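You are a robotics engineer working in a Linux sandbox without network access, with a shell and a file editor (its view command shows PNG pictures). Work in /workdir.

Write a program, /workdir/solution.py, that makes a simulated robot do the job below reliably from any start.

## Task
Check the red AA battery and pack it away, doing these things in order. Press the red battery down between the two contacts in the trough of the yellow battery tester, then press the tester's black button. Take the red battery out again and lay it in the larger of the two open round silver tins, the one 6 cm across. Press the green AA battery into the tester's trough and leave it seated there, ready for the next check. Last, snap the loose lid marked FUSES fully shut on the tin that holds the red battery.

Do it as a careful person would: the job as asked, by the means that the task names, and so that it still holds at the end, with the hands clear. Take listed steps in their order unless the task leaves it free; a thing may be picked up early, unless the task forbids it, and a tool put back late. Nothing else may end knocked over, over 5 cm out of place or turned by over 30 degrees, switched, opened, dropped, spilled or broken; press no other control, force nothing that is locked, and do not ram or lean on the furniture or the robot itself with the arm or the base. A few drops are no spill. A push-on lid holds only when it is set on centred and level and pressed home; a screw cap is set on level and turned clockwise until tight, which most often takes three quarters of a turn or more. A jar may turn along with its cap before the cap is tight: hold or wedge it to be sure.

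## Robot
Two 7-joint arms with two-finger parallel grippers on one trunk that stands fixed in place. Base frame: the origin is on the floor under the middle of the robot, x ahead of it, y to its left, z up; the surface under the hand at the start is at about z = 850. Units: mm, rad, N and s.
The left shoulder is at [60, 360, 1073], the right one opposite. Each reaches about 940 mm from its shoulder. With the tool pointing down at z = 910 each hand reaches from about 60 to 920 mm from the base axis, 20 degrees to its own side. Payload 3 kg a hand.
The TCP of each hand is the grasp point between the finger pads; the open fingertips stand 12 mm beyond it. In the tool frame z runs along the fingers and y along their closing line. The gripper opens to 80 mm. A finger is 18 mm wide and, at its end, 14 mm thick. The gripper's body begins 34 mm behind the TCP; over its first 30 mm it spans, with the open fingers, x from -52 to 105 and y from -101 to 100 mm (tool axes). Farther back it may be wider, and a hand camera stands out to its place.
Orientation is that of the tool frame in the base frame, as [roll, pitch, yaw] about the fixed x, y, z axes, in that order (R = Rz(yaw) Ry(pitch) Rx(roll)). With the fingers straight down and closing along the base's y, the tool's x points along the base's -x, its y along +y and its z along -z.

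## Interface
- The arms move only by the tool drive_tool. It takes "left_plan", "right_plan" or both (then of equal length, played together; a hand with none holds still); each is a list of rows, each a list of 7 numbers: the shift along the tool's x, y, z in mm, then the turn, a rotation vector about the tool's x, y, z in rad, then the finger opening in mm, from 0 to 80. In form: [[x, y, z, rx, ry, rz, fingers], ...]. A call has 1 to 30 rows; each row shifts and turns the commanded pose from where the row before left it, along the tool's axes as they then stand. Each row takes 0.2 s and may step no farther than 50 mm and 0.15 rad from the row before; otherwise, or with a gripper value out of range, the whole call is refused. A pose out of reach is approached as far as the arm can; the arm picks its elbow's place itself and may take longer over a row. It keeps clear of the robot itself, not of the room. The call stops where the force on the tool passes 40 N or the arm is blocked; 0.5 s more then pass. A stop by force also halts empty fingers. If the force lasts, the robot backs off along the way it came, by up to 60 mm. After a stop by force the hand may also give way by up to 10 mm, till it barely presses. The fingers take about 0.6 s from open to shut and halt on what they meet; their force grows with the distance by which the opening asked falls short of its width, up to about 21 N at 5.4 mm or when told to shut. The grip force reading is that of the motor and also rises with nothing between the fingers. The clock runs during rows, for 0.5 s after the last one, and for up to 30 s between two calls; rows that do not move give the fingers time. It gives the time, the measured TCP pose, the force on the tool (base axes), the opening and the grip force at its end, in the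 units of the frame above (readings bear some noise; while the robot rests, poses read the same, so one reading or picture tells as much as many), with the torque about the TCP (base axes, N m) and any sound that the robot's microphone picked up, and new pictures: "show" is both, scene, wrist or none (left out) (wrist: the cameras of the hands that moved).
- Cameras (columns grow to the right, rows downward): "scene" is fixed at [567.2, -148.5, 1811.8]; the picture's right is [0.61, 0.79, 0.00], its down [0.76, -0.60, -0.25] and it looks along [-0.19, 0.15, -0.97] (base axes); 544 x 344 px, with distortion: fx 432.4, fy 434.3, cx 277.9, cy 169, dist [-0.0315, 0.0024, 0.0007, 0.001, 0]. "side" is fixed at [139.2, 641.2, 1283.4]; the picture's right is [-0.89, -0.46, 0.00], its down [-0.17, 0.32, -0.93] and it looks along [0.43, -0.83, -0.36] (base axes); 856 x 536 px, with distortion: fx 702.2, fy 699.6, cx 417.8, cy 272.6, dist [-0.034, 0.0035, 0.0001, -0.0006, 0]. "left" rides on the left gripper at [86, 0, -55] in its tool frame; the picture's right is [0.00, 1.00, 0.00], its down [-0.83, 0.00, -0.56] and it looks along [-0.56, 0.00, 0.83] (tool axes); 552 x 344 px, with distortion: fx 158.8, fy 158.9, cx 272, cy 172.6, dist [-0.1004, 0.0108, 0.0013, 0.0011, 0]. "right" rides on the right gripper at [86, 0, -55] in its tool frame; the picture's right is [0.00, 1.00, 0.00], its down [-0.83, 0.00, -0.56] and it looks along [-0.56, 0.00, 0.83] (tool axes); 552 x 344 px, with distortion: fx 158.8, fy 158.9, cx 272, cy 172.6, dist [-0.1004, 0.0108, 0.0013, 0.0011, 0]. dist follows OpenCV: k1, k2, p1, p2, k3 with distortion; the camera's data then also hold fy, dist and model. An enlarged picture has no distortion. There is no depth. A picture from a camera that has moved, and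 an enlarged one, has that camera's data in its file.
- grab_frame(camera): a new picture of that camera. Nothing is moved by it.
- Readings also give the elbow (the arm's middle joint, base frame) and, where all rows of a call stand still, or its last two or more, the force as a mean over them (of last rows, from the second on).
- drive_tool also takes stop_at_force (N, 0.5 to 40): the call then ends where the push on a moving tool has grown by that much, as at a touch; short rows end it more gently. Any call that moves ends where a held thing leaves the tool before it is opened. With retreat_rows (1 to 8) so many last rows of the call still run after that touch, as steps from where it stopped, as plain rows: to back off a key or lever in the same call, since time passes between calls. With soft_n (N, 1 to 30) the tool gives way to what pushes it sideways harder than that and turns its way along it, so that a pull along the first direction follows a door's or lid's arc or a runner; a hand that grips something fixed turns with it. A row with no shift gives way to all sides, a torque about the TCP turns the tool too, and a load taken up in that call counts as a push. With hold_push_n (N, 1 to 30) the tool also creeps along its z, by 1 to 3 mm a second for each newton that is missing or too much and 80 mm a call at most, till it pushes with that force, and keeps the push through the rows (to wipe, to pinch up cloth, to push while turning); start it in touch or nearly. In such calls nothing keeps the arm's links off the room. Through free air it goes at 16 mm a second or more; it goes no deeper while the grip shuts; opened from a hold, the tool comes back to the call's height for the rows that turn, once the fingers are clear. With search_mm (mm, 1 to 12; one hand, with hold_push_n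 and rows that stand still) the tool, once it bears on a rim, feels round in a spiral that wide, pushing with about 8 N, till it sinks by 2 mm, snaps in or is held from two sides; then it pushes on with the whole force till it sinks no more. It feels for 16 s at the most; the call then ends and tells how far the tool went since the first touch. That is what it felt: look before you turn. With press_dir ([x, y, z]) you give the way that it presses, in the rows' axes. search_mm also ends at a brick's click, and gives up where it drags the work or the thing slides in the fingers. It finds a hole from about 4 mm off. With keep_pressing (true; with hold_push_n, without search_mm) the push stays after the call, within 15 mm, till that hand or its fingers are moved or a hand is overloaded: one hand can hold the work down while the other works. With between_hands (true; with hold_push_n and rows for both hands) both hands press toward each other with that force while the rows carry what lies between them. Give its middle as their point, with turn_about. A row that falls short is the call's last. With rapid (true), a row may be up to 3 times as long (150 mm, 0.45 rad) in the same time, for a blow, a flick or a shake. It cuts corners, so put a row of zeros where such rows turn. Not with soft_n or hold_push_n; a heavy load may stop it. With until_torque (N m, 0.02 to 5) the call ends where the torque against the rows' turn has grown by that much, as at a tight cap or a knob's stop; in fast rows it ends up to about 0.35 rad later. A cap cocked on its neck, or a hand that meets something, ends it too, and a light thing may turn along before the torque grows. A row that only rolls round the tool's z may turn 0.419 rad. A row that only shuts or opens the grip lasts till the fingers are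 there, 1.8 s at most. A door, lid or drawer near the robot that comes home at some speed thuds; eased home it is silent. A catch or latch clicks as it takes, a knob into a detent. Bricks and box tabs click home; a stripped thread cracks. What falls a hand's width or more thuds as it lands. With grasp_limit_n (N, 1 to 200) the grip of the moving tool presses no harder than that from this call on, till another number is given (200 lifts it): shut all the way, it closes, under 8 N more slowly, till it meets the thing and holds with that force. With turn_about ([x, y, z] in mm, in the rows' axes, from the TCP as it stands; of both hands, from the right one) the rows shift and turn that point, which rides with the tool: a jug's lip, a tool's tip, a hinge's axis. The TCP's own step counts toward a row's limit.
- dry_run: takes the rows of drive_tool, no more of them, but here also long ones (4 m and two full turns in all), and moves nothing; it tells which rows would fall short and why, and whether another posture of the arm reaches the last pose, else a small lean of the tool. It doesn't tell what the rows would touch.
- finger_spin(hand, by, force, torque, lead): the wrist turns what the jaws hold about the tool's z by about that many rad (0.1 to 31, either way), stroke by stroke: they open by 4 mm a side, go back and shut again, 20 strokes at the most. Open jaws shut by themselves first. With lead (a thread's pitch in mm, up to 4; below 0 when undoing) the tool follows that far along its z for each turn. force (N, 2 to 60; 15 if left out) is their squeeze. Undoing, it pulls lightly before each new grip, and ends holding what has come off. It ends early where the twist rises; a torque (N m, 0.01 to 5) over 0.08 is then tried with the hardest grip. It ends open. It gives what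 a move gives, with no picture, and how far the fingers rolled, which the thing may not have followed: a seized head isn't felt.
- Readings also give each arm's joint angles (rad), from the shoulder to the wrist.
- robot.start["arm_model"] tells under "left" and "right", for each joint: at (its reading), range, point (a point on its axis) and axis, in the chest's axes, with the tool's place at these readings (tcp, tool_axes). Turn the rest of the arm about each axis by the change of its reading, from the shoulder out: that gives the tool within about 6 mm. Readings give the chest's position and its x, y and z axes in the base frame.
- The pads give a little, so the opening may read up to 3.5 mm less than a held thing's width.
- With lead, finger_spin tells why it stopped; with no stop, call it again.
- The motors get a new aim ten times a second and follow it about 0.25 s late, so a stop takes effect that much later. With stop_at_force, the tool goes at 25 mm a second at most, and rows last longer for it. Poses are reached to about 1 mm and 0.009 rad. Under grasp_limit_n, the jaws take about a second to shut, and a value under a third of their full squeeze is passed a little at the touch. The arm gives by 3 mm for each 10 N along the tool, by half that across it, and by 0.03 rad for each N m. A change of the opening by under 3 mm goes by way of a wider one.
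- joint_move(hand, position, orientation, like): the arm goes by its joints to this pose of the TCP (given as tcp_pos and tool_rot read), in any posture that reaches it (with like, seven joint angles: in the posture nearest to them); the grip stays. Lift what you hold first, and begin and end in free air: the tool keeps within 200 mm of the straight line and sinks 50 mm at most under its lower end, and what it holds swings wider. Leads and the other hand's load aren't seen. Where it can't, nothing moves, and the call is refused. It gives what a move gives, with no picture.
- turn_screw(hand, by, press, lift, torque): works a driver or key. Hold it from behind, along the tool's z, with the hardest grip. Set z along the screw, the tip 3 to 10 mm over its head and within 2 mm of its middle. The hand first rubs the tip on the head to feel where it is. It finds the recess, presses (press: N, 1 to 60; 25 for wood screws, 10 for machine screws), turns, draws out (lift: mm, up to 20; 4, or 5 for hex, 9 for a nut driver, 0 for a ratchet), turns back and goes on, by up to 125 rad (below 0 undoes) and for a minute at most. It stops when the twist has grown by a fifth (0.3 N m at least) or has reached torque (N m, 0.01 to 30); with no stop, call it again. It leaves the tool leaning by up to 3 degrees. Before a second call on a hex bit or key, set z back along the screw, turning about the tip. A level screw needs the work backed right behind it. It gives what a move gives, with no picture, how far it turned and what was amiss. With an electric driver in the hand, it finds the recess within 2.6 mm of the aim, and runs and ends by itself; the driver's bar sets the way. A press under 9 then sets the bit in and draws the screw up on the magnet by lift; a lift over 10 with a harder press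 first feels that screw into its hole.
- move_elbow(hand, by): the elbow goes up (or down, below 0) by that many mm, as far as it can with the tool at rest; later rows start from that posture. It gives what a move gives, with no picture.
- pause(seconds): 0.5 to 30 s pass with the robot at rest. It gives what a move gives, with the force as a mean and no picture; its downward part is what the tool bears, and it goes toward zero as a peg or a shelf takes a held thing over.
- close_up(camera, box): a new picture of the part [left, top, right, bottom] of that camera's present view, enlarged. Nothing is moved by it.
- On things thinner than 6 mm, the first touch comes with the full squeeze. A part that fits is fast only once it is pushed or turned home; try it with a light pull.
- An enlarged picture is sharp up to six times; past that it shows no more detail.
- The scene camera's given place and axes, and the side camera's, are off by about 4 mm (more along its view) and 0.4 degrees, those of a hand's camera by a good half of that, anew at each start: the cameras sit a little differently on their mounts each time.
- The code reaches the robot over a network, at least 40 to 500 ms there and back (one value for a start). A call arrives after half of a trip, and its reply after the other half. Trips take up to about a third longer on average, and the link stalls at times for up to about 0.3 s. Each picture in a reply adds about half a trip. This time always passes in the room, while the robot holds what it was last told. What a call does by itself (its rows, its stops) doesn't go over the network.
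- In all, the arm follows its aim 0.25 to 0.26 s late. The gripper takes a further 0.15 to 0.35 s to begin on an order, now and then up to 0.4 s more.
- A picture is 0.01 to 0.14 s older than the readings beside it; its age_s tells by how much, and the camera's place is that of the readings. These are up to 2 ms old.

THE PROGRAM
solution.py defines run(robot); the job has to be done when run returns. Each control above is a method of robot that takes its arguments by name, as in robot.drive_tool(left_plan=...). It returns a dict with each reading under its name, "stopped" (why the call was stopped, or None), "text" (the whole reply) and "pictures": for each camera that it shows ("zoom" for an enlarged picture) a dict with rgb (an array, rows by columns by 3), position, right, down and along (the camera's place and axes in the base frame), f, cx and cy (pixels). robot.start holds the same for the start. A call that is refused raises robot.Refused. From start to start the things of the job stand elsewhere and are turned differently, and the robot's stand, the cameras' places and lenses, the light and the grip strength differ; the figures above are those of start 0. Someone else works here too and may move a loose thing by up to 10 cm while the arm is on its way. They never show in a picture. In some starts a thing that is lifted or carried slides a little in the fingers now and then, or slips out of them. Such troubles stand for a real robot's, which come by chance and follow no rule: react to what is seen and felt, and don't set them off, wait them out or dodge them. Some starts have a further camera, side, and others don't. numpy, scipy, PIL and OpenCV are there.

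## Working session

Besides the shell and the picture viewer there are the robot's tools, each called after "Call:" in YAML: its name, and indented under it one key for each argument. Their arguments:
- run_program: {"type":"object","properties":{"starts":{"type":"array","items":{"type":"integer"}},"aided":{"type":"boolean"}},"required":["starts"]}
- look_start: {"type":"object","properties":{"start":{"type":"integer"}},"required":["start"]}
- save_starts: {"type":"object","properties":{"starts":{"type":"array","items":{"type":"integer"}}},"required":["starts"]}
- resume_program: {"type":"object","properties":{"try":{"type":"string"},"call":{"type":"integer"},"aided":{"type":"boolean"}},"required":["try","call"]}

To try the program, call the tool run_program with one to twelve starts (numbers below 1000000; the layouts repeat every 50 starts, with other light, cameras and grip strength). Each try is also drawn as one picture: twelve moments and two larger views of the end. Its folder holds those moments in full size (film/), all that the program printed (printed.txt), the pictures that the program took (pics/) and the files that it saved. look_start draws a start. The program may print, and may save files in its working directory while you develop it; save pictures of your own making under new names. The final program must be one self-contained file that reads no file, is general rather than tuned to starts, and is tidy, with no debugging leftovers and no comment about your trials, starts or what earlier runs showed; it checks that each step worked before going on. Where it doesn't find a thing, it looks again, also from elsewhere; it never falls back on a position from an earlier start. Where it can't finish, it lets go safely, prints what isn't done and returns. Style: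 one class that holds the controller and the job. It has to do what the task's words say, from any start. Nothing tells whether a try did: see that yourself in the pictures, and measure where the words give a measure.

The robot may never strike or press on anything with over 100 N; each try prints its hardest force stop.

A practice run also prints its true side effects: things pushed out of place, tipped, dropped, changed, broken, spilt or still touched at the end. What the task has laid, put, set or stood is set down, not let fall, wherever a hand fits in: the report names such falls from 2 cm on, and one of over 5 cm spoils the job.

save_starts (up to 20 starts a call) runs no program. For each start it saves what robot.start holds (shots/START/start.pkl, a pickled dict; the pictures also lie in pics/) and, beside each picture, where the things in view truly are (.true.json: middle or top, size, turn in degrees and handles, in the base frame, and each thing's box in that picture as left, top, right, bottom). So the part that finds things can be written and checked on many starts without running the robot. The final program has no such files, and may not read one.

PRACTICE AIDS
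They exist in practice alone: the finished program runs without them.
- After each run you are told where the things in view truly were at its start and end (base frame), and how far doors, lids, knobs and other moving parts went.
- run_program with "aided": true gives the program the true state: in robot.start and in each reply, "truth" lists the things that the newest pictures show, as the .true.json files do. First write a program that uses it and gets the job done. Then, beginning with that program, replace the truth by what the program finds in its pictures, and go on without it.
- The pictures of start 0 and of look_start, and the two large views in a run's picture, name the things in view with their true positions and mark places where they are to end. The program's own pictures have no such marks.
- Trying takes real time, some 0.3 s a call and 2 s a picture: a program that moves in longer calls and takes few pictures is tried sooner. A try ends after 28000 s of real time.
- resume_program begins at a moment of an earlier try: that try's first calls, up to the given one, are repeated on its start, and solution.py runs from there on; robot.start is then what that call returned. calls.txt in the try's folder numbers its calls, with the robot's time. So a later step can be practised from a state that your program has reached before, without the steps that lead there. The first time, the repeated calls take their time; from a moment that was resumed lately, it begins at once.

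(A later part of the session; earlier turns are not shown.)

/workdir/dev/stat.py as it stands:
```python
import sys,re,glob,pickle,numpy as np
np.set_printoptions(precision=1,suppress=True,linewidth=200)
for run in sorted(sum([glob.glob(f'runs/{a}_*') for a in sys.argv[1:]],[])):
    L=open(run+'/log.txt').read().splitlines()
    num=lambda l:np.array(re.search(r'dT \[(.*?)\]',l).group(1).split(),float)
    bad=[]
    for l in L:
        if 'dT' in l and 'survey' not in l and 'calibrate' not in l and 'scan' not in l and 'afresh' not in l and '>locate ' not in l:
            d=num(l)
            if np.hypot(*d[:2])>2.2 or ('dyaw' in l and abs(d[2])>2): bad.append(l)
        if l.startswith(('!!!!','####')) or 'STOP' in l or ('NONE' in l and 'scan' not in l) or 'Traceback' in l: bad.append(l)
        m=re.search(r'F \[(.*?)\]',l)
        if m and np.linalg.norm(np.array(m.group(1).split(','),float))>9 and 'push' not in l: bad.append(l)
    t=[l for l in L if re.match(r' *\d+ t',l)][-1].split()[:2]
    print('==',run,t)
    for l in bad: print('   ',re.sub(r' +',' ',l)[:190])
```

```bash
cd /workdir; ls; ls runs | tail -12; python3 dev/stat.py 026; cat runs/026_start25/log.txt | head -150
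```

```text
__pycache__
dev
pics
runs
shots
solution.py
start0
024_start21
024_start24
024_start26
025_start12
025_start24
025_start26
025_start28
026_start21
026_start25
026_start28
026_start54
026_start67
== runs/026_start21 ['180', 't280.2']
    #### MOVED ('tester', 'red') [-31.83 -59.07 0. ]
     35 sight test_red>seat>approach>refresh tester NONE at [583.3 -27.49 874.7 ] 0.28 
     41 sight test_red>seat>lower_battery>check_hold red [563.24 16.17 885.06 0.01 1. -0.02 0.57] 0.8 dT [ 1.24 -1.83 -0.94] dyaw -0.4 tilt 17
    #### MOVED ('tester', None) [-85.75 33.34 0. ]
     48 sight test_red>seat>over_tester>approach>refresh tester NONE at [530.61 64.39 874.7 ] -1 
    #### MOVED ('tin', 'red') [-60.58 23.77 0. ]
     82 sight pack_red>approach>refresh tin NONE at [ 380.84 -192.92 875.23] -1 
    #### MOVED ('tester', 'green') [ 16.67 -31.38 0. ]
    109 sight seat>approach>refresh tester NONE at [632.15 0.41 874.7 ] 0.44 
    #### MOVED ('tin', 'lid') [-69.71 43.43 0. ]
    147 sight shut_tin>hook_lid>approach>refresh tin NONE at [ 372.9 -170.82 874.1 ] -1 
== runs/026_start25 ['140', 't211.3']
    #### MOVED ('tester', 'red') [-60.42 -18.81 0. ]
     36 sight test_red>seat>approach>refresh tester NONE at [604.09 113.34 874.8 ] 0.45 
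    #### MOVED ('tester', None) [16.51 26.51 0. ]
     49 sight test_red>seat>over_tester>approach>refresh tester NONE at [682.17 158.64 874.8 ] 0.44 
     53 sight test_red>seat>over_tester>approach>refresh tester [664.91 131.71 874.8 -1. 0. 0. 0.07] 1.0 dT [107.91 24.68 12.8 ]
     54 sight test_red>seat>over_tester red NONE at [719.21 143.68 869.45] -1 
    !!!! RuntimeError('red: it is not in the trough')
     60 sight test_red>seat>take_battery>is_seated>refresh tester [664.74 131.67 874.8 -1. -0. 0. -0.01] 1.0 dT [107.73 24.68 12.8 ]
    !!!! RuntimeError("red: the fingers don't fit round it")
     72 sight test_red>seat>take_battery>is_seated>refresh tester [665.04 131.68 874.8 -1. -0. 0. -0.01] 1.0 dT [107.04 24.71 12.8 ]
    !!!! RuntimeError("red: the fingers don't fit round it")
     84 sight test_red>seat>take_battery>is_seated>refresh tester [665.04 131.57 874.8 -1. -0. 0. -0.01] 1.0 dT [107.03 24.58 12.8 ]
    !!!! RuntimeError("red: the fingers don't fit round it")
     96 sight test_red>seat>take_battery>is_seated>refresh tester [666.08 131.66 874.8 -1. 0. 0. -0.02] 1.0 dT [107.08 24.66 12.8 ]
    !!!! RuntimeError("red: the fingers don't fit round it")
    108 sight test_red>seat>take_battery>is_seated>refresh tester [666.27 131.52 874.8 -1. -0. 0. -0.06] 1.0 dT [107.25 24.6 12.8 ]
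    !!!! RuntimeError("red: the fingers don't fit round it")
    120 sight test_red>seat>take_battery>is_seated>refresh tester [667.12 131.38 874.8 -1. -0. 0. -0.05] 1.0 dT [107.1 24.45 12.8 ]
    !!!! RuntimeError("red: the fingers don't fit round it")
    132 sight test_red>seat>take_battery>is_seated>refresh tester [667.26 131.81 874.8 -1. -0. 0. -0.02] 1.0 dT [107.25 24.84 12.8 ]
    !!!! RuntimeError("red: the fingers don't fit round it")
== runs/026_start28 ['176', 't269.6']
    #### MOVED ('tester', 'red') [-63.23 73.52 0. ]
     36 sight test_red>seat>approach>refresh tester NONE at [601.97 106.09 875. ] -1 
    #### MOVED ('tester', None) [-36.91 68.47 0. ]
     49 sight test_red>seat>over_tester>approach>refresh tester NONE at [628.86 101.01 875. ] -1 
    #### MOVED ('tin', 'red') [-78.88 -11.01 0. ]
     92 sight pack_red>approach>refresh tin NONE at [ 552.6 -357.38 876.46] -1 
    #### MOVED ('tester', 'green') [ 15.33 -87.35 0. ]
    118 sight seat>approach>refresh tester NONE at [683.13 -56.32 875. ] -1 
    127 sight seat>lower_battery>check_hold green [614. 22.07 885.92 0.01 -1. -0.02 0.51] 0.83 dT [ 1. 2.07 -0.08] dyaw 0.4 tilt 17
    #### MOVED ('tin', 'lid') [-1.43 39.84 0. ]
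    150 sight shut_tin>hook_lid>approach>refresh tin NONE at [ 633.89 -305.66 874.4 ] -1 
== runs/026_start54 ['163', 't231.8']
    #### MOVED ('tester', 'red') [-35.83 49.14 0. ]
     36 sight test_red>seat>approach>refresh tester NONE at [579.72 130.43 874.9 ] -1 
    #### MOVED ('tester', None) [-19.66 -15.63 0. ]
     49 sight test_red>seat>over_tester>approach>refresh tester [616.93 72.7 874.9 1. 0. 0. 0.06] 0.55 dT [ 0.95 -9.4 12.9 ]
    #### MOVED ('tin', 'red') [-72.53 -68.51 0. ]
     82 sight pack_red>approach>refresh tin NONE at [ 532.14 -109.1 879.91] -1 
    #### MOVED ('tester', 'green') [-53.06 -18.82 0. ]
    108 sight seat>approach>refresh tester NONE at [564.11 61.6 874.9 ] 0.46 
    114 sight seat>lower_battery>check_hold green [564.97 70.85 887.11 -0.01 1. 0.01 -0.2 ] 0.97 dT [-0.03 1.85 2.11] dyaw 0.4 tilt 16
    #### MOVED ('tin', 'lid') [ 28.07 -56.55 0. ]
    137 sight shut_tin>hook_lid>approach>refresh tin NONE at [635.76 -96.11 874.3 ] -1 
== runs/026_start67 ['174', 't225.4']
    #### MOVED ('tester', 'red') [ -9.16 -58.13 0. ]
     35 sight test_red>seat>approach>refresh tester NONE at [706.05 24.28 874.7 ] 0.28 
    #### MOVED ('tester', None) [-51.22 -65.13 0. ]
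     48 sight test_red>seat>over_tester>approach>refresh tester NONE at [664.34 17.21 874.7 ] -1 
    #### MOVED ('tin', 'red') [-58.6 20.74 0. ]
     92 sight pack_red>approach>refresh tin NONE at [ 702.2 -150.77 876.46] -1 
    #### MOVED ('tester', 'green') [-22.29 -48.2 0. ]
    119 sight seat>approach>refresh tester NONE at [694.35 33.23 874.7 ] -1 
    125 sight seat>lower_battery>check_hold green [661.7 67.27 886.08 -0.01 1. -0.02 0.16] 0.88 dT [-0.3 -2.73 1.08] dyaw 0.8 tilt 140
    #### MOVED ('tin', 'lid') [29.17 13.69 0. ]
    148 sight shut_tin>hook_lid>approach>refresh tin NONE at [ 794.95 -158.98 874.1 ] -1 
  2    sight survey>scan tester afresh left [669.28 128.18 873.21   1.    -0.     0.     0.13] 1.0 dT [ 4.26 -3.73 11.21]
  4    sight survey>scan red afresh left NONE at [762.5 -58.5 865. ] 0.28 
  5    sight survey>scan red afresh left [626.24 326.82 855.29   0.73  -0.68   0.    -0.16] 1.0 dT [ 4.24 -3.18 -1.71] dyaw -0.0 tilt 0
  7    sight survey>scan green afresh right [555.13  51.36 857.36   0.99   0.13  -0.02  -0.64] 0.95 dT [-3.87  0.36  0.36] dyaw 0.7 tilt 0
  9    sight survey>scan tin afresh right [ 485.92 -207.34  876.03    0.      0.      1.     -0.01] 1.0 dT [-4.08 -0.34 14.03]
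 11    sight survey>scan lid afresh right NONE at [ 488.  -205.5  865. ] 0.56 
 12    sight survey>scan lid afresh right [ 585.69 -160.15  861.86   -0.01    0.02    1.     -0.  ] 1.0 dT [-4.31 -0.15  5.86]
 13 t12.0 r survey>use>park>travel>move>drive rows8 [390.5, -558.7, 1086.5] F [-0.2, 0.4, 0.4] w 80.1 
       err [ 0.5  1.3 -3.5] 0.001
 14 t13.5 l test_red>seat>locate>choose_hand>calibrate>travel>move>drive rows4 [636.4, 143.4, 1042.8] F [-0.2, 0.5, -0.2] w 79.8 
       err [ 4.5   1.   -0.41] 0.004
 15 t14.6 l test_red>seat>locate>choose_hand>calibrate>travel>move>drive rows2 [631.4, 142.8, 1043.9] F [0.2, -0.1, 0.2] w 79.8 
 16    sight test_red>seat>locate>choose_hand>calibrate tester afresh  [670.11 130.   872.33   1.    -0.     0.     0.18] 1.0 dT [ 5.09 -1.91 10.33]
 17 t18.4 l test_red>seat>locate>choose_hand>calibrate>travel>move>drive rows8 [629.0, 144.7, 954.6] F [-0.2, 0.5, 0.2] w 79.8 
       err [-3.72  0.48  2.27] 0.002
 18 t19.4 l test_red>seat>locate>choose_hand>calibrate>travel>move>drive rows2 [632.7, 142.9, 951.2] F [-0.3, -0.4, 0.5] w 79.8 
       err [-0.02 -1.32 -1.13] 0.002
 19    sight test_red>seat>locate>choose_hand>calibrate tester   [666.13 126.81 873.22   1.    -0.     0.     0.15] 1.0 dT [ 1.12 -5.13 11.22]
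 20 t21.9 l test_red>seat>locate>choose_hand>calibrate>travel>move>drive rows8 [628.7, 140.0, 940.9] F [-0.2, 0.3, -0.3] w 79.8 
       err [-0.05 -1.04 -2.32] 0.002
 21    sight test_red>seat>locate>choose_hand>calibrate tester   [660.98 128.25 874.08   1.    -0.     0.    -0.04] 1.0 dT [-4.02 -3.75 12.08]
 22 t24.7 l test_red>seat>locate>choose_hand>calibrate>travel>move>drive rows10 [622.4, 140.7, 927.3] F [-0.2, -0.9, -0.3] w 79.8 
       err [-1.19 -1.77 -1.78] 0.002
 23    sight test_red>seat>locate>choose_hand>calibrate tester   [659.69 133.71 873.26   1.    -0.     0.     0.12] 1.0 dT [-5.35  1.87 11.26]
 24 t30.0 l test_red>seat>locate>choose_hand>calibrate>feel_table>travel>move>drive rows22 [636.7, 101.2, 903.0] F [0.4, 0.0, -0.5] w 0.0 
       err [-0.82 -0.94 -1.95] 0.004
 25 t32.5 l test_red>seat>locate>choose_hand>calibrate>feel_table>touch>drive rows15 [637.6, 101.7, 886.2] F [-0.5, -0.7, 0.8] w 0.0 TOUCH 9
 26 t33.7 l test_red>seat>locate>choose_hand>calibrate>feel_table>shift>move>drive rows3 [636.7, 101.9, 906.8] F [-0.3, 0.3, 0.5] w 0.0 
       CAL left [ 3.43 -2.08 -2.92 -3.4   0.47  1.78] table 850.2 [664.52 132.15 874.8    1.     0.     0.     0.  ] dT [-1.48  0.15 12.8 ]
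 27 t35.8 l test_red>seat>locate>travel>move>drive rows7 [680.4, 295.4, 946.7] F [-0.2, 0.3, -0.2] w 80.0 
       err [ 0.89 -0.25 -3.5 ] 0.005
 28    sight test_red>seat>locate red afresh  [621.37 330.25 855.7    0.73  -0.68  -0.    -0.18] 0.93 dT [-0.63  0.25 -1.3 ] dyaw 0.0 tilt 0
 29 t38.0 l test_red>seat>locate>travel>move>drive rows3 [683.5, 351.3, 950.6] F [0.6, -0.8, 0.1] w 80.0 
 30    sight test_red>seat>locate red   [621.91 329.94 855.7    0.73  -0.68   0.02   0.08] 0.92 dT [-0.09 -0.06 -1.3 ] dyaw -0.1 tilt 0
       stereo red [621.55 330.16 856.41   0.73  -0.68   0.    -0.04] 0.92 dT [-0.45  0.16 -0.59] dyaw -0.2 tilt 0
 31 t40.5 l test_red>seat>take_battery>travel>move>drive rows7 [621.4, 330.2, 909.3] F [-0.2, -0.4, -0.5] w 24.8 
 32    sight test_red>seat>take_battery>refresh red   [621.74 330.21 856.41   0.73  -0.68   0.01   0.13] 0.9 dT [-0.26  0.21 -0.59] dyaw -0.2 tilt 0
 33 t45.1 l test_red>seat>take_battery>touch>drive rows19 [620.8, 330.1, 862.5] F [-0.9, 0.8, 0.1] w 24.8 
 34 t46.5 l test_red>seat>take_battery>grasp>fingers>drive rows1 [620.8, 330.1, 862.4] F [0.0, -0.1, -0.3] w 13.5 
       hold [-0.52  0.    5.99] [-1.   -0.   -0.01]
#### MOVED ('tester', 'red') [-60.42 -18.81   0.  ]
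 35 t50.4 l test_red>seat>approach>travel>move>drive rows16 [547.7, 101.9, 899.4] F [0.2, 0.1, -0.7] w 13.5 
 36    sight test_red>seat>approach>refresh tester   NONE at [604.09 113.34 874.8 ] 0.45 
 38    sight test_red>seat>approach>place>scan tester afresh left [664.96 132.31 874.8    1.    -0.     0.    -0.15] 1.0 dT [-1.06  0.37 12.8 ]
 39 t54.8 l test_red>seat>approach>travel>move>drive rows10 [608.4, 121.8, 898.7] F [0.1, 0.4, -0.4] w 13.5 
 40    sight test_red>seat>approach>refresh tester   [665.65 132.13 874.8    1.    -0.     0.    -0.1 ] 1.0 dT [-0.35  0.15 12.8 ]
 41 t56.0 l test_red>seat>lower_battery>move>drive rows2 [609.0, 119.6, 891.4] F [0.0, -0.6, -0.7] w 13.5 
 42    sight test_red>seat>lower_battery>check_hold red   [611.43 118.1  885.66  -0.01  -1.     0.     0.53] 0.73 dT [ 0.43  0.1  -0.34] dyaw -0.4 tilt 15
       hold [-0.52  0.    5.5 ] [-1.   -0.01 -0.01]
 43 t57.3 l test_red>seat>lower_battery>move>drive rows2 [609.9, 119.7, 890.4] F [-0.3, 0.1, 0.0] w 13.5 
 44 t59.1 l test_red>seat>lower_battery>touch>drive rows11 [610.5, 120.6, 881.8] F [-0.6, 0.2, -0.1] w 13.5 TOUCH 6
 45 t60.1 l test_red>seat>lower_battery>shift>move>drive rows2 [610.5, 120.5, 882.8] F [-0.3, 0.0, 0.0] w 13.5 
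 46 t61.7 l test_red>seat>lower_battery>release>fingers>drive rows1 [610.3, 120.0, 883.4] F [-0.4, -0.1, 0.6] w 19.4 
 47 t63.1 l test_red>seat>lower_battery>release>shift>move>drive rows4 [601.8, 120.0, 911.6] F [-0.3, 0.1, -0.3] w 19.4 
#### MOVED ('tester', None) [16.51 26.51  0.  ]
 48 t64.7 l test_red>seat>over_tester>approach>travel>move>drive rows5 [626.2, 146.5, 912.8] F [-0.9, 0.3, -0.1] w 0.0 
       err [-1.66 -0.16 -1.65] 0.006
 49    sight test_red>seat>over_tester>approach>refresh tester   NONE at [682.17 158.64 874.8 ] 0.44 
 51    sight test_red>seat>over_tester>approach>place>scan tester afresh left [665.07 131.77 874.8   -1.    -0.     0.     0.03] 1.0 dT [108.03  24.93  12.8 ]
 52 t68.2 l test_red>seat>over_tester>approach>travel>move>drive rows6 [722.0, 143.1, 913.7] F [-0.7, 0.2, -0.8] w 0.0 
       err [ 2.67 -0.83 -0.75] 0.002
 53    sight test_red>seat>over_tester>approach>refresh tester   [664.91 131.71 874.8   -1.     0.     0.     0.07] 1.0 dT [107.91  24.68  12.8 ]
 54    sight test_red>seat>over_tester red   NONE at [719.21 143.68 869.45] -1 
!!!! RuntimeError('red: it is not in the trough')
 55 t70.0 l let_go>open_up>lift_clear>drive rows1 [720.4, 142.9, 925.7] F [0.1, -0.4, -0.3] w 20.0 
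 56 t72.4 l test_red>seat>locate>travel>move>drive rows9 [650.7, 72.6, 949.1] F [0.7, 0.0, -0.3] w 79.3 
 57    sight test_red>seat>locate red afresh  [612.05 120.29 867.71  -0.01  -1.     0.03   0.15] 0.93 dT [ 0.05  1.29 -1.29] dyaw -0.4 tilt 13
 58 t74.5 l test_red>seat>locate>travel>move>drive rows3 [673.7, 123.6, 948.2] F [0.9, -0.5, -0.2] w 79.3 
       err [ 0.04 -0.16 -2.  ] 0.003
 59    sight test_red>seat>locate red   [611.53 119.24 867.71  -0.01  -1.     0.03   0.33] 0.98 dT [-0.47  0.24 -1.29] dyaw -0.4 tilt 13
       stereo red [611.29 120.18 869.96   0.    -1.    -0.01   0.14] 0.87 dT [-0.71  1.18  0.96] dyaw 0.2 tilt 13
 60    sight test_red>seat>take_battery>is_seated>refresh tester   [664.74 131.67 874.8   -1.    -0.     0.    -0.01] 1.0 dT [107.73  24.68  12.8 ]
 61 t77.7 l test_red>seat>take_battery>travel>move>drive rows10 [610.0, 120.7, 923.5] F [0.3, -0.6, -0.5] w 24.5 
       err [-1.29  0.52  1.54] 0.004
 62    sight test_red>seat>take_battery>refresh red   [611.93 120.92 869.96   0.    -1.    -0.01  -0.18] 0.92 dT [-0.07  1.92  0.96] dyaw 0.2 tilt 13
 63 t81.8 l test_red>seat>take_battery>touch>drive rows20 [611.2, 121.5, 886.1] F [-0.4, -0.4, 0.0] w 24.5 TOUCH 17
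 64 t83.2 l test_red>seat>take_battery>shift>move>drive rows4 [611.2, 121.8, 916.2] F [0.4, -0.1, 0.3] w 24.5 
 65 t86.7 l test_red>seat>take_battery>grasp_by_ends>travel>move>drive rows14 [606.3, 118.3, 910.0] F [0.4, -1.2, -0.3] w 61.6 
       err [-0.99 -1.87  0.04] 0.004
 66 t89.5 l test_red>seat>take_battery>grasp_by_ends>touch>drive rows15 [607.6, 119.7, 886.4] F [-0.4, 0.8, -0.3] w 61.6 TOUCH 11
!!!! RuntimeError("red: the fingers don't fit round it")
 67 t90.7 l let_go>open_up>lift_clear>drive rows3 [607.0, 119.8, 925.9] F [-0.4, 0.1, 0.1] w 61.6 
 68 t92.1 l test_red>seat>locate>travel>move>drive rows4 [650.3, 75.9, 950.6] F [0.5, -0.1, -1.1] w 79.9 
       err [-0.97  2.53  0.4 ] 0.004
 69    sight test_red>seat>locate red afresh  [612.23 119.91 868.13  -0.    -1.     0.01   0.19] 0.93 dT [ 0.23  0.91 -0.87] dyaw -0.0 tilt 13
 70 t94.3 l test_red>seat>locate>travel>move>drive rows3 [675.1, 125.6, 951.2] F [0.2, 0.2, -0.3] w 79.9 
       err [1.58 0.84 1.  ] 0.005
 71    sight test_red>seat>locate red   [611.87 119.38 868.13  -0.01  -1.     0.02   0.31] 0.98 dT [-0.13  0.38 -0.87] dyaw -0.3 tilt 13
       stereo red [611.8  119.87 869.27   0.    -1.     0.01   0.19] 0.93 dT [-0.2   0.87  0.27] dyaw 0.0 tilt 13
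 72    sight test_red>seat>take_battery>is_seated>refresh tester   [665.04 131.68 874.8   -1.    -0.     0.    -0.01] 1.0 dT [107.04  24.71  12.8 ]
 73 t97.6 l test_red>seat>take_battery>travel>move>drive rows11 [611.4, 119.8, 922.0] F [0.9, 0.2, 0.4] w 24.7 
 74    sight test_red>seat>take_battery>refresh red   [611.99 120.01 869.27  -0.    -1.    -0.    -0.12] 0.92 dT [-0.01  1.01  0.27] dyaw -0.0 tilt 13
 75 t101.3 l test_red>seat>take_battery>touch>drive rows19 [612.1, 118.9, 886.4] F [-0.4, 0.2, -0.5] w 24.4 TOUCH 14
 76 t102.7 l test_red>seat>take_battery>shift>move>drive rows4 [612.4, 119.9, 916.4] F [-1.1, 0.0, 0.3] w 24.7 
 77 t106.1 l test_red>seat>take_battery>grasp_by_ends>travel>move>drive rows14 [606.7, 119.2, 909.7] F [0.3, 0.5, -1.1] w 61.7 
 78 t108.9 l test_red>seat>take_battery>grasp_by_ends>touch>drive rows15 [606.4, 119.3, 886.3] F [-0.3, 0.2, 0.3] w 61.6 TOUCH 11
!!!! RuntimeError("red: the fingers don't fit round it")
 79 t110.1 l let_go>open_up>lift_clear>drive rows3 [606.1, 119.7, 924.8] F [0.2, 0.0, -0.6] w 61.7 
 80 t111.5 l test_red>seat>locate>travel>move>drive rows4 [651.6, 74.8, 951.2] F [0.4, -0.4, 0.0] w 79.6 
       err [0.34 2.4  1.  ] 0.003
 81    sight test_red>seat>locate red afresh  [612.21 119.98 868.11  -0.    -1.     0.02   0.15] 0.93 dT [ 0.21  0.98 -0.89] dyaw -0.2 tilt 13
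 82 t113.7 l test_red>seat>locate>travel>move>drive rows3 [673.9, 122.9, 950.1] F [-0.8, -0.6, -0.5] w 79.6 
 83    sight test_red>seat>locate red   [611.76 119.2  868.11  -0.    -1.     0.03   0.35] 0.98 dT [-0.24  0.2  -0.89] dyaw -0.2 tilt 13
       stereo red [611.6  119.92 869.83   0.    -1.    -0.     0.17] 0.92 dT [-0.4   0.92  0.83] dyaw 0.1 tilt 13
 84    sight test_red>seat>take_battery>is_seated>refresh tester   [665.04 131.57 874.8   -1.    -0.     0.    -0.01] 1.0 dT [107.03  24.58  12.8 ]
 85 t116.8 l test_red>seat>take_battery>travel>move>drive rows10 [612.3, 119.9, 920.9] F [-0.4, 0.7, 0.4] w 25.6 
 86    sight test_red>seat>take_battery>refresh red   [612.06 120.31 869.83   0.    -1.     0.    -0.15] 0.88 dT [0.06 1.31 0.83] dyaw 0.1 tilt 13
 87 t121.0 l test_red>seat>take_battery>touch>drive rows19 [611.4, 119.1, 886.3] F [-0.1, 0.0, -0.2] w 25.6 TOUCH 16
 88 t122.4 l test_red>seat>take_battery>shift>move>drive rows4 [613.2, 119.9, 916.5] F [0.4, 0.3, -0.9] w 25.6 
       err [1.8 0.8 0.2] 0.003
 89 t125.8 l test_red>seat>take_battery>grasp_by_ends>travel>move>drive rows14 [608.0, 122.0, 910.1] F [0.4, 0.4, 0.1] w 62.4 
       err [0.4  2.09 0.27] 0.003
 90 t128.5 l test_red>seat>take_battery>grasp_by_ends>touch>drive rows15 [607.6, 120.1, 886.4] F [-0.3, 0.6, -0.1] w 62.4 TOUCH 10
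!!!! RuntimeError("red: the fingers don't fit round it")
 91 t129.7 l let_go>open_up>lift_clear>drive rows3 [608.4, 119.7, 925.3] F [0.1, 0.6, 0.5] w 62.4 
 92 t131.1 l test_red>seat>locate>travel>move>drive rows4 [650.8, 73.0, 951.6] F [0.3, 0.4, -0.3] w 80.2 
       err [-0.56  0.28  1.4 ] 0.002
 93    sight test_red>seat>locate red afresh  [613.23 119.91 868.27  -0.    -1.     0.03   0.13] 0.93 dT [ 0.23  0.91 -0.73] dyaw -0.3 tilt 12
 94 t133.3 l test_red>seat>locate>travel>move>drive rows3 [672.4, 124.8, 952.6] F [0.9, -0.5, 0.1] w 80.2 
       err [-1.26  0.71  2.4 ] 0.004
 95    sight test_red>seat>locate red   [612.94 119.3  868.27  -0.    -1.     0.02   0.35] 0.97 dT [-0.06  0.3  -0.73] dyaw -0.3 tilt 12
       stereo red [612.78 119.89 869.61   0.    -1.     0.     0.19] 0.92 dT [-0.22  0.89  0.61] dyaw 0.0 tilt 12
 96    sight test_red>seat>take_battery>is_seated>refresh tester   [666.08 131.66 874.8   -1.     0.     0.    -0.02] 1.0 dT [107.08  24.66  12.8 ]
 97 t136.6 l test_red>seat>take_battery>travel>move>drive rows11 [613.0, 119.9, 920.4] F [0.0, -0.3, 0.3] w 24.7 
 98    sight test_red>seat>take_battery>refresh red   [613.01 120.21 869.61   0.    -1.    -0.    -0.14] 0.88 dT [0.01 1.21 0.61] dyaw 0.1 tilt 12
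 99 t140.3 l test_red>seat>take_battery>touch>drive rows19 [613.0, 119.2, 886.2] F [0.9, -0.5, 0.1] w 24.7 TOUCH 14
100 t141.7 l test_red>seat>take_battery>shift>move>drive rows4 [612.9, 119.2, 915.1] F [0.7, -0.8, 0.1] w 24.7 
101 t145.2 l test_red>seat>take_battery>grasp_by_ends>travel>move>drive rows14 [610.0, 120.5, 911.1] F [0.3, -0.2, 0.1] w 62.4 
       err [1.22 0.61 1.49] 0.004
102 t148.2 l test_red>seat>take_battery>grasp_by_ends>touch>drive rows16 [608.9, 121.3, 886.4] F [0.0, -0.5, 0.3] w 62.3 TOUCH 12
!!!! RuntimeError("red: the fingers don't fit round it")
103 t149.4 l let_go>open_up>lift_clear>drive rows3 [608.9, 120.5, 925.0] F [-0.6, 0.4, 0.5] w 62.3 
104 t150.8 l test_red>seat>locate>travel>move>drive rows4 [649.6, 70.4, 949.0] F [0.0, -0.1, 0.3] w 80.1 
       err [-2.74 -2.24 -1.2 ] 0.004
105    sight test_red>seat>locate red afresh  [613.45 119.22 867.93  -0.    -1.     0.02   0.14] 0.93 dT [ 0.45  0.22 -1.07] dyaw -0.2 tilt 12
106 t153.1 l test_red>seat>locate>travel>move>drive rows3 [675.5, 120.7, 949.6] F [0.1, 0.2, -0.1] w 80.1 
       err [ 0.89 -3.32 -0.6 ] 0.003
107    sight test_red>seat>locate red   [613.43 118.98 867.93  -0.    -1.     0.03   0.35] 0.97 dT [ 0.43 -0.02 -1.07] dyaw -0.2 tilt 12
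       stereo red [613.36 119.16 868.3   -0.    -1.     0.02   0.23] 0.93 dT [ 0.36  0.16 -0.7 ] dyaw -0.2 tilt 12
108    sight test_red>seat>take_battery>is_seated>refresh tester   [666.27 131.52 874.8   -1.    -0.     0.    -0.06] 1.0 dT [107.25  24.6   12.8 ]
109 t156.6 l test_red>seat>take_battery>travel>move>drive rows11 [613.9, 120.0, 920.0] F [-0.1, 0.6, 0.0] w 24.5 
110    sight test_red>seat>take_battery>refresh red   [613.24 119.02 868.3    0.    -1.     0.01  -0.07] 0.9 dT [ 0.24  0.02 -0.7 ] dyaw 0.2 tilt 12
111 t160.2 l test_red>seat>take_battery>touch>drive rows19 [615.3, 120.0, 886.0] F [0.4, 0.1, 1.2] w 24.5 TOUCH 14
112 t161.6 l test_red>seat>take_battery>shift>move>drive rows4 [615.1, 120.4, 917.5] F [-0.5, -0.6, -0.8] w 24.5 
       err [-0.2  0.4  1.5] 0.002
113 t165.0 l test_red>seat>take_battery>grasp_by_ends>travel>move>drive rows14 [608.2, 118.5, 908.9] F [0.4, -0.2, 0.9] w 62.4 
114 t167.6 l test_red>seat>take_battery>grasp_by_ends>touch>drive rows15 [608.3, 118.9, 886.4] F [0.5, 0.0, -0.7] w 62.4 TOUCH 10
!!!! RuntimeError("red: the fingers don't fit round it")
115 t168.8 l let_go>open_up>lift_clear>drive rows3 [608.1, 119.3, 926.7] F [0.3, 0.2, 0.1] w 62.4 
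       err [-0.2  0.4  1.5] 0.005
```

```bash
cd /workdir; sed -n 1,380p dev/main.py
```

```text
"""Test the red AA battery, pack it in the large tin, seat the green one and shut the tin.

Things are found by fitting their outlines to the edges that the hand cameras see. Each step
looks before it acts, checks its result, and begins afresh after a setback (a RuntimeError)
such as a slip or a thing that has been moved. Units are mm, rad and N, in the base frame.

A thing's pose is seven numbers: a point, a direction, and how much wider its outline looks.
    tester    middle of the dial     from the trough toward the dial
    battery   its middle             from the silver cap toward the flat end
    tin, lid  middle of the top      out of the top
A hand's stance is (position, yaw, lean), the lean being a rotation vector in the base frame.
"""
import cv2
import numpy as np
from scipy.ndimage import gaussian_filter, gaussian_filter1d, map_coordinates, maximum_filter
from scipy.optimize import least_squares
from scipy.spatial.transform import Rotation

UP = np.array([0.0, 0.0, 1.0])
UPRIGHT = np.zeros(3)
ATTEMPTS = 8

# The robot.
SIDE = {"left": 1, "right": -1}
OTHER = {"left": "right", "right": "left"}
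REACH = 795.0
FINGERTIP = 12.0
TABLE_ABOUT = 850.0

# Heights over the table: of the empty hand, of the looking hand, and under a carried thing.
CLEAR_HEIGHT = 75.0
VIEW_HEIGHT = 100.0
BATTERY_GAP = 35.0
SHELF_GAP = 27.5
LID_GAP = 47.0

# The batteries.
BATTERIES = ("red", "green")
BATTERY_RADIUS = 7.25
BATTERY_HALF = 25.0
SLEEVE_HALF = 18.75
SLEEVE_SHIFT = 5.55
GRIP_DEPTH = 4.7

# The tester. Places are given from the dial's middle; the shelf is its flat top by the trough.
DIAL_HALF = (19.1, 26.15)
DIAL_HEIGHT = 24.6
SEAT = np.array([-54.3, -12.0, -5.35])
SHELF = np.array([-27.0, -12.0, -0.6])
BUTTON = np.array([0.0, -43.0, 4.4])
BUTTON_TRAVEL = 5.0
TROUGH_LEAN = 0.286

# The tin and its lid.
DISCS = ("tin", "lid")
RIM_RADIUS = 30.05
RIM_HEIGHT = 24.0
TIN_FLOOR = 3.7
LID_RADIUS = 31.1
LID_HEIGHT = 11.0
SHUT_HEIGHT = 25.5
HOOK_TILT = 0.175

# For each thing: the tint it shows in, its half size, the heights at which it may lie level, the
# heights and tilts at which it may lie propped, the share of its outline that must be seen when
# level and when propped, the step in which turns are tried, and how far a fit may take its pose.
BATTERY_LOOKS = {"size": 26, "levels": (7.25, 19.25, 31.25), "props": ((20, 0.45),),
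                 "shares": (0.68, 0.75), "step": 0.1, "spread": (3, 3, 3, 0.1, 0.1, 0.05, 0.4)}
LOOKS = {
    "red": {"tint": "red", **BATTERY_LOOKS},
    "green": {"tint": "green", **BATTERY_LOOKS},
    "tester": {"tint": "white", "size": 34, "levels": (DIAL_HEIGHT,), "props": (),
               "shares": (0.68,), "step": 0.06, "spread": (3, 3, 0, 0.05, 0.05, 0, 0.1)},
    "tin": {"tint": "silver", "size": 32, "levels": (RIM_HEIGHT,), "props": (),
            "shares": (0.68,), "step": 0.4, "spread": (3, 3, 0, 0, 0, 0, 0.1)},
    "lid": {"tint": "silver", "size": 32, "levels": (11, 26, 35), "props": ((25, 0.52), (28, 0.22)),
            "shares": (0.75, 0.4), "step": 0.3, "spread": (3, 3, 3, 0.1, 0.1, 0, 0.02)},
}

# The coloured patch by which a thing is first picked out: its tint, least strength and radius.
PATCHES = {"red": ("red", 0.65, 5), "green": ("green", 0.2, 5), "tester": ("yellow", 0.45, 22)}


def unit(vectors):
    return vectors / np.linalg.norm(vectors, axis=-1, keepdims=True)


def heading(yaw):
    return np.array([np.cos(yaw), np.sin(yaw), 0.0])


def bearing(vector):
    return np.arctan2(vector[1], vector[0])


def apart(first, second):
    """Level distance between two points."""
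    return np.linalg.norm(first[..., :2] - second[..., :2], axis=-1)


def orient(yaw, lean):
    """The tool's rotation in a stance; its camera looks down and along the heading."""
    return Rotation.from_rotvec(lean) * Rotation.from_euler("xyz", [np.pi, 0, np.pi + yaw])


def grid(centre, half, cell):
    """A level square of points."""
    steps = cell * np.arange(-round(half / cell), round(half / cell) + 1)
    return centre + np.stack(np.meshgrid(steps, steps, [0.0], indexing="ij"), -1)[:, :, 0]


def require(condition, trouble):
    if not condition:
        raise RuntimeError(trouble)


class Job:
    """The controller of the two arms, and the job that it does with them."""

    def __init__(self, robot):
        self.robot = robot
        self.reading = robot.start
        self.table = TABLE_ABOUT
        self.table_felt = False
        self.aim, self.opening, self.lens, self.mount = {}, {}, {}, {}
        for hand in SIDE:
            self.hand = hand
            self.aim[hand] = self.measured_stance()
            self.opening[hand] = 80.0
            position, rotation = self.tool()
            view = self.make_view(robot.start["pictures"][hand], hand)
            self.lens[hand] = {**view, "eye": rotation.inv().apply(view["eye"] - position),
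                               "axes": rotation.inv().apply(view["axes"])}
        self.known = {}
        self.last_view = {}
        self.origin = {}
        self.held = None
        self.snapped = False
        self.jammed = False

    # ---------------------------------------------------------------- pictures

    def call(self, control, **arguments):
        """Use one of the robot's controls and listen for the lid's snap."""
        reply = getattr(self.robot, control)(**arguments)
        self.snapped |= any("heard" in line and "snap" in line for line in reply["text"].splitlines())
        return reply

    def make_view(self, picture, camera):
        view = {
            "rgb": picture["rgb"].astype(np.float32),
            "eye": np.array(picture["position"], float),
            "axes": np.array([picture["right"], picture["down"], picture["along"]], float),
            "focal": np.array([picture["f"], picture.get("fy", picture["f"])]),
            "middle": np.array([picture["cx"], picture["cy"]]),
            "dist": picture.get("dist", np.zeros(5)),
        }
        return self.remount(view, self.mount.get(camera, np.zeros(6)))

    @staticmethod
    def remount(view, mount):
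        """Correct a view by the shift and the turn with which its camera sits on the mount."""
        return {**view, "eye": view["eye"] + mount[:3] @ view["axes"],
                "axes": Rotation.from_rotvec(mount[3:]).as_matrix() @ view["axes"]}

    @staticmethod
    def project(view, points):
        local = (points - view["eye"]) @ view["axes"].T
        depth = np.maximum(local[..., 2], 1.0)
        x, y = local[..., 0] / depth, local[..., 1] / depth
        k1, k2, p1, p2, k3 = view["dist"]
        r2 = x * x + y * y
        gain = 1 + r2 * (k1 + r2 * (k2 + r2 * k3))
        bent = [x * gain + 2 * p1 * x * y + p2 * (r2 + 2 * x * x),
                y * gain + 2 * p2 * x * y + p1 * (r2 + 2 * y * y)]
        return view["middle"] + view["focal"] * np.stack(bent, -1)

    def zoom(self, centre, half, camera=None):
        """An enlarged view of a level disc, or None if it lies outside the camera's field."""
        camera = camera or self.hand
        position, rotation = self.tool(camera)
        lens = self.lens[camera]
        lens = {**lens, "eye": position + rotation.apply(lens["eye"]), "axes": rotation.apply(lens["axes"])}
        rim = np.array([centre + half * heading(yaw) for yaw in np.linspace(0, 2 * np.pi, 24)])
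        pixels = np.clip(self.project(lens, rim), 0, np.array(lens["rgb"].shape[1::-1]) - 1)
        if np.ptp(pixels, axis=0).min() < 10:
            return None
        box = [int(value) for value in (*pixels.min(0), *pixels.max(0))]
        return self.make_view(self.call("close_up", camera=camera, box=box)["pictures"]["zoom"], camera)

    @staticmethod
    def tinted(view, tint):
        """An image that is about one higher on things of this tint than around them."""
        red, green, blue = cv2.split(cv2.GaussianBlur(view["rgb"], (0, 0), 0.7) + 4)
        if tint == "white":
            return blue / np.percentile(blue, 90)
        more, less, contrast = {
            "red": (red, np.maximum(green, blue), 0.5),
            "green": (green, np.maximum(red, blue), 0.4),
            "yellow": (np.minimum(red, green), blue, 0.7),
            "silver": (blue, red, 0.2),
        }[tint]
        return (more - less) / (more + less) / contrast

    def sample(self, view, image, points):
        """The image's values at points in the room; NaN outside the picture."""
        pixels = self.project(view, points)
        return map_coordinates(image, [pixels[..., 1], pixels[..., 0]], order=1, cval=np.nan)

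    # ---------------------------------------------------------------- outlines

    @staticmethod
    def outline(name, pose, eye):
        """Points on a thing's visible edges, with the outward and the lengthwise way at each."""
        centre, direction, swell = pose[:3], unit(pose[3:6]), pose[6]
        if name == "tester":
            axes = direction, np.cross(UP, direction)
            run = np.linspace(-1, 1, 25)[:, None]
            sides = [(k, sign) for k in (0, 1) for sign in (-1, 1)]
            points = [sign * (DIAL_HALF[k] + swell) * axes[k] + run * (DIAL_HALF[1 - k] - 2) * axes[1 - k]
                      for k, sign in sides]
            outward = np.repeat([sign * axes[k] for k, sign in sides], len(run), axis=0)
            return centre + np.vstack(points), outward, np.cross(UP, outward)
        if name in BATTERIES:
            across = unit(np.cross(direction, eye - centre))
            run = np.linspace(-1, 1, 15)[:, None]
            arc = np.cos(0.8 * run) * np.cross(across, direction) + np.sin(0.8 * run) * across
            points = [sign * SLEEVE_HALF * direction + BATTERY_RADIUS * arc for sign in (-1, 1)]
            points += [sign * (BATTERY_RADIUS - 0.5 + swell) * across + run * (SLEEVE_HALF - 2) * direction
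                       for sign in (-1, 1)]
            outward = np.repeat([-direction, direction, -across, across], len(run), axis=0)
            lengthwise = [np.cross(direction, arc)] * 2 + [np.tile(direction, (2 * len(run), 1))]
            return centre + SLEEVE_SHIFT * direction + np.vstack(points), outward, np.vstack(lengthwise)
        first = unit(np.cross([0.0, 1.0, 0.0], direction))
        angles = np.linspace(0, 2 * np.pi, 120, endpoint=False)[:, None]
        outward = np.cos(angles) * first + np.sin(angles) * np.cross(direction, first)
        radius = RIM_RADIUS if name == "tin" else LID_RADIUS
        return centre + (radius + swell) * outward, outward, np.cross(direction, outward)

    def match(self, view, image, name, poses, half, cell=0.7):
        """Slide the outlines of poses that share their point over a level square.

        Gives the best pose at each spot of the square, and its score.
        """
        centre, eye = poses[0][:3], view["eye"]
        spots = grid(centre, half, cell)
        plan = gaussian_filter(self.sample(view, image, spots), 1.0)
        slopes = np.nan_to_num(np.array(np.gradient(plan), np.float32)) / cell
        slopes /= np.hypot(*slopes) + 0.08
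        scores = np.zeros((len(poses), *plan.shape), np.float32)
        for pose, score in zip(poses, scores):
            points, outward, _ = self.outline(name, pose, eye)
            flat = eye + (points - eye) * (centre[2] - eye[2]) / (points[:, 2:] - eye[2])
            index = np.round((flat - centre)[:, :2] / cell).astype(int)
            size = np.abs(index).max()
            for k in (0, 1):
                kernel = np.zeros((2 * size + 1, 2 * size + 1), np.float32)
                np.add.at(kernel, tuple((index + size).T), -outward[:, k] / len(points))
                score += cv2.filter2D(slopes[k], -1, kernel, borderType=cv2.BORDER_CONSTANT)
        return np.dstack([spots, np.array(poses)[scores.argmax(0), 3:]]), scores.max(0)

    def trace(self, view, image, name, pose, reach):
        """Find the edges near an outline, each as a plane through the camera."""
        points, outward, lengthwise = self.outline(name, pose, view["eye"])
        step, margin = 0.1, 10
        count = round(reach / step) + margin
        offsets = step * np.arange(-count, count + 1)
        profiles = self.sample(view, image, points[:, None] + offsets[:, None] * outward[:, None])
        falls = np.nan_to_num(-gaussian_filter1d(profiles, 2.0, axis=1, order=1))[:, margin:-margin] / step
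        peaks = falls.argmax(1)
        found = points + offsets[margin + peaks][:, None] * outward
        return {
            "view": view, "image": image,
            "planes": unit(np.cross(found - view["eye"], lengthwise)) @ view["axes"].T,
            "good": (peaks > 0) & (peaks < falls.shape[1] - 1) & (falls.max(1) > 0.12),
        }

    def gaps(self, name, pose, edges, view=None):
        """How far an outline lies from traced edges."""
        view = view or edges["view"]
        points = self.outline(name, pose, view["eye"])[0]
        return np.sum((points - view["eye"]) @ view["axes"].T * edges["planes"], axis=1)

    def fit(self, name, guess, traces, spread, tolerance):
        """The pose near a guess that best suits traced edges; gaps over the tolerance count less."""
        def errors(change):
            gaps = np.concatenate([self.gaps(name, guess + change * spread, edges)[edges["good"]]
                                   for edges in traces])
            softened = np.sign(gaps) * tolerance * np.sqrt(np.log1p((gaps / tolerance) ** 2))
            return np.concatenate([softened / 0.3, change])

        pose = guess + least_squares(errors, np.zeros(7), method="lm").x * spread
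        pose[3:6] = unit(pose[3:6])
        return pose

    def refine(self, name, pose, traces, spread, reaches):
        """Trace and fit in turn. Gives the pose, the edges, and the least share of them that agree."""
        for reach in reaches:
            traces = [self.trace(edges["view"], edges["image"], name, pose, reach) for edges in traces]
            pose = self.fit(name, pose, traces, spread, 0.3)
        for edges in traces:
            edges["good"] &= np.abs(self.gaps(name, pose, edges)) < 0.6
        return pose, traces, min(edges["good"].mean() for edges in traces)

    def right_way_round(self, view, name, pose):
        """Settle the half turn that the outline of a battery or of the dial leaves open."""
        def yellow_case(option):
            case = self.on_tester(np.array([[-30, -12, 0], [-45, -12, 0], [-34, 20, 0], [-34, -44, 0]]), option)
            return self.sample(view, self.tinted(view, "yellow"), case).mean()

        def shiny_cap(option):
            across = unit(np.cross(option[3:6], view["eye"] - option[:3]))
            run = np.linspace(-1, 1, 21)[:, None, None]
            arc = np.sqrt(1 - run ** 2) * np.cross(across, option[3:6]) + 1.2 * run * across
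            cap = option[:3] + np.linspace(-21, -15.5, 8)[:, None] * option[3:6] + BATTERY_RADIUS * arc
            glint = np.diff(np.log(self.sample(view, gaussian_filter(view["rgb"].sum(2), 0.7), cap) + 12).mean(1))
            return self.sample(view, self.tinted(view, "silver"), cap[6:15]).mean() + 10 * np.abs(glint).mean()

        if name in DISCS:
            return pose
        shift, evidence = (0, yellow_case) if name == "tester" else (2 * SLEEVE_SHIFT, shiny_cap)
        turned = np.r_[pose[:3] + shift * pose[3:6], -pose[3:6], pose[6]]
        return max(pose, turned, key=lambda option: np.nan_to_num(evidence(option), nan=-1))

    def reads_fuses(self, view, pose):
        """Whether the word FUSES is written across a disc, at any turn."""
        word = np.zeros((80, 260), np.uint8)
        cv2.putText(word, "FUSES", (10, 65), cv2.FONT_HERSHEY_SIMPLEX, 2, 255, 5)
        left, top, width, height = cv2.boundingRect(word)
        word = cv2.resize(word[top:top + height, left:left + width], (64, 15), interpolation=cv2.INTER_AREA)
        word = gaussian_filter(-np.pad(word, 4).astype(np.float32), 1.2)
        face = pose[:3] + grid(np.zeros(3), 24, 0.5) @ Rotation.align_vectors([UP], [pose[3:6]])[0].as_matrix()
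        plan = gaussian_filter(np.nan_to_num(self.sample(view, view["rgb"][..., 0], face)), 1.0)
        middle = len(plan) // 2
        for degrees in range(0, 360, 4):
            turned = cv2.warpAffine(plan, cv2.getRotationMatrix2D((middle, middle), degrees, 1), plan.shape)
            if cv2.matchTemplate(turned[middle - 18:middle + 19], word, cv2.TM_CCOEFF_NORMED).max() > 0.55:
                return True
        return False

    # ---------------------------------------------------------------- finding things

    def likely_poses(self, name, place, height, tilt):
        """The ways in which a thing may lie at a place, at one height and tilt."""
        turns = np.arange(0, 2 * np.pi if tilt else np.pi, LOOKS[name]["step"])
        if name in DISCS:
            turns, tilt = turns if tilt else [0], np.pi / 2 - tilt
        return [np.r_[place[:2], self.table + height, np.cos(tilt) * heading(turn) + np.sin(tilt) * UP, 0]
                for turn in turns]

    def candidates(self, view, image, name, groups, half, within):
        """Give the poses that match best, each at another place, within a distance of the groups' point."""
        results = [self.match(view, image, name, group, half) for group in groups]
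        poses = np.vstack([result[0].reshape(-1, 7) for result in results])
        scores = np.concatenate([result[1].ravel() for result in results])
        scores[apart(poses, groups[0][0]) > within] = 0
        for _ in range(3 if name == "lid" else 1):
            if scores.max() > 0.22:
                pose = poses[scores.argmax()]
                scores[apart(poses, pose) < 15] = 0
                yield pose

    def sight(self, name, guess, afresh=False, camera=None):
        """Measure a thing in one enlarged view. Gives its pose and edges, or None twice.

        Afresh, only the guess's place is used, and the thing is tried level, then propped.
        Otherwise a battery is taken to be at the guess's height, which one view hardly tells.
        """
        looks = LOOKS[name]
        half = looks["size"] + (45 if afresh else 22)
        view = self.zoom(guess[:3], half, camera)
        if view is None:
            return None, None
        image = self.tinted(view, looks["tint"])
        spread = np.array(looks["spread"], float)
        if not self.table_felt:
            spread[2] = 10
        if afresh:
            doubts = (-20, 0, 20) if name == "tester" and not self.table_felt else (0,)
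            level = [(height + doubt, 0) for height in looks["levels"] for doubt in doubts]
```

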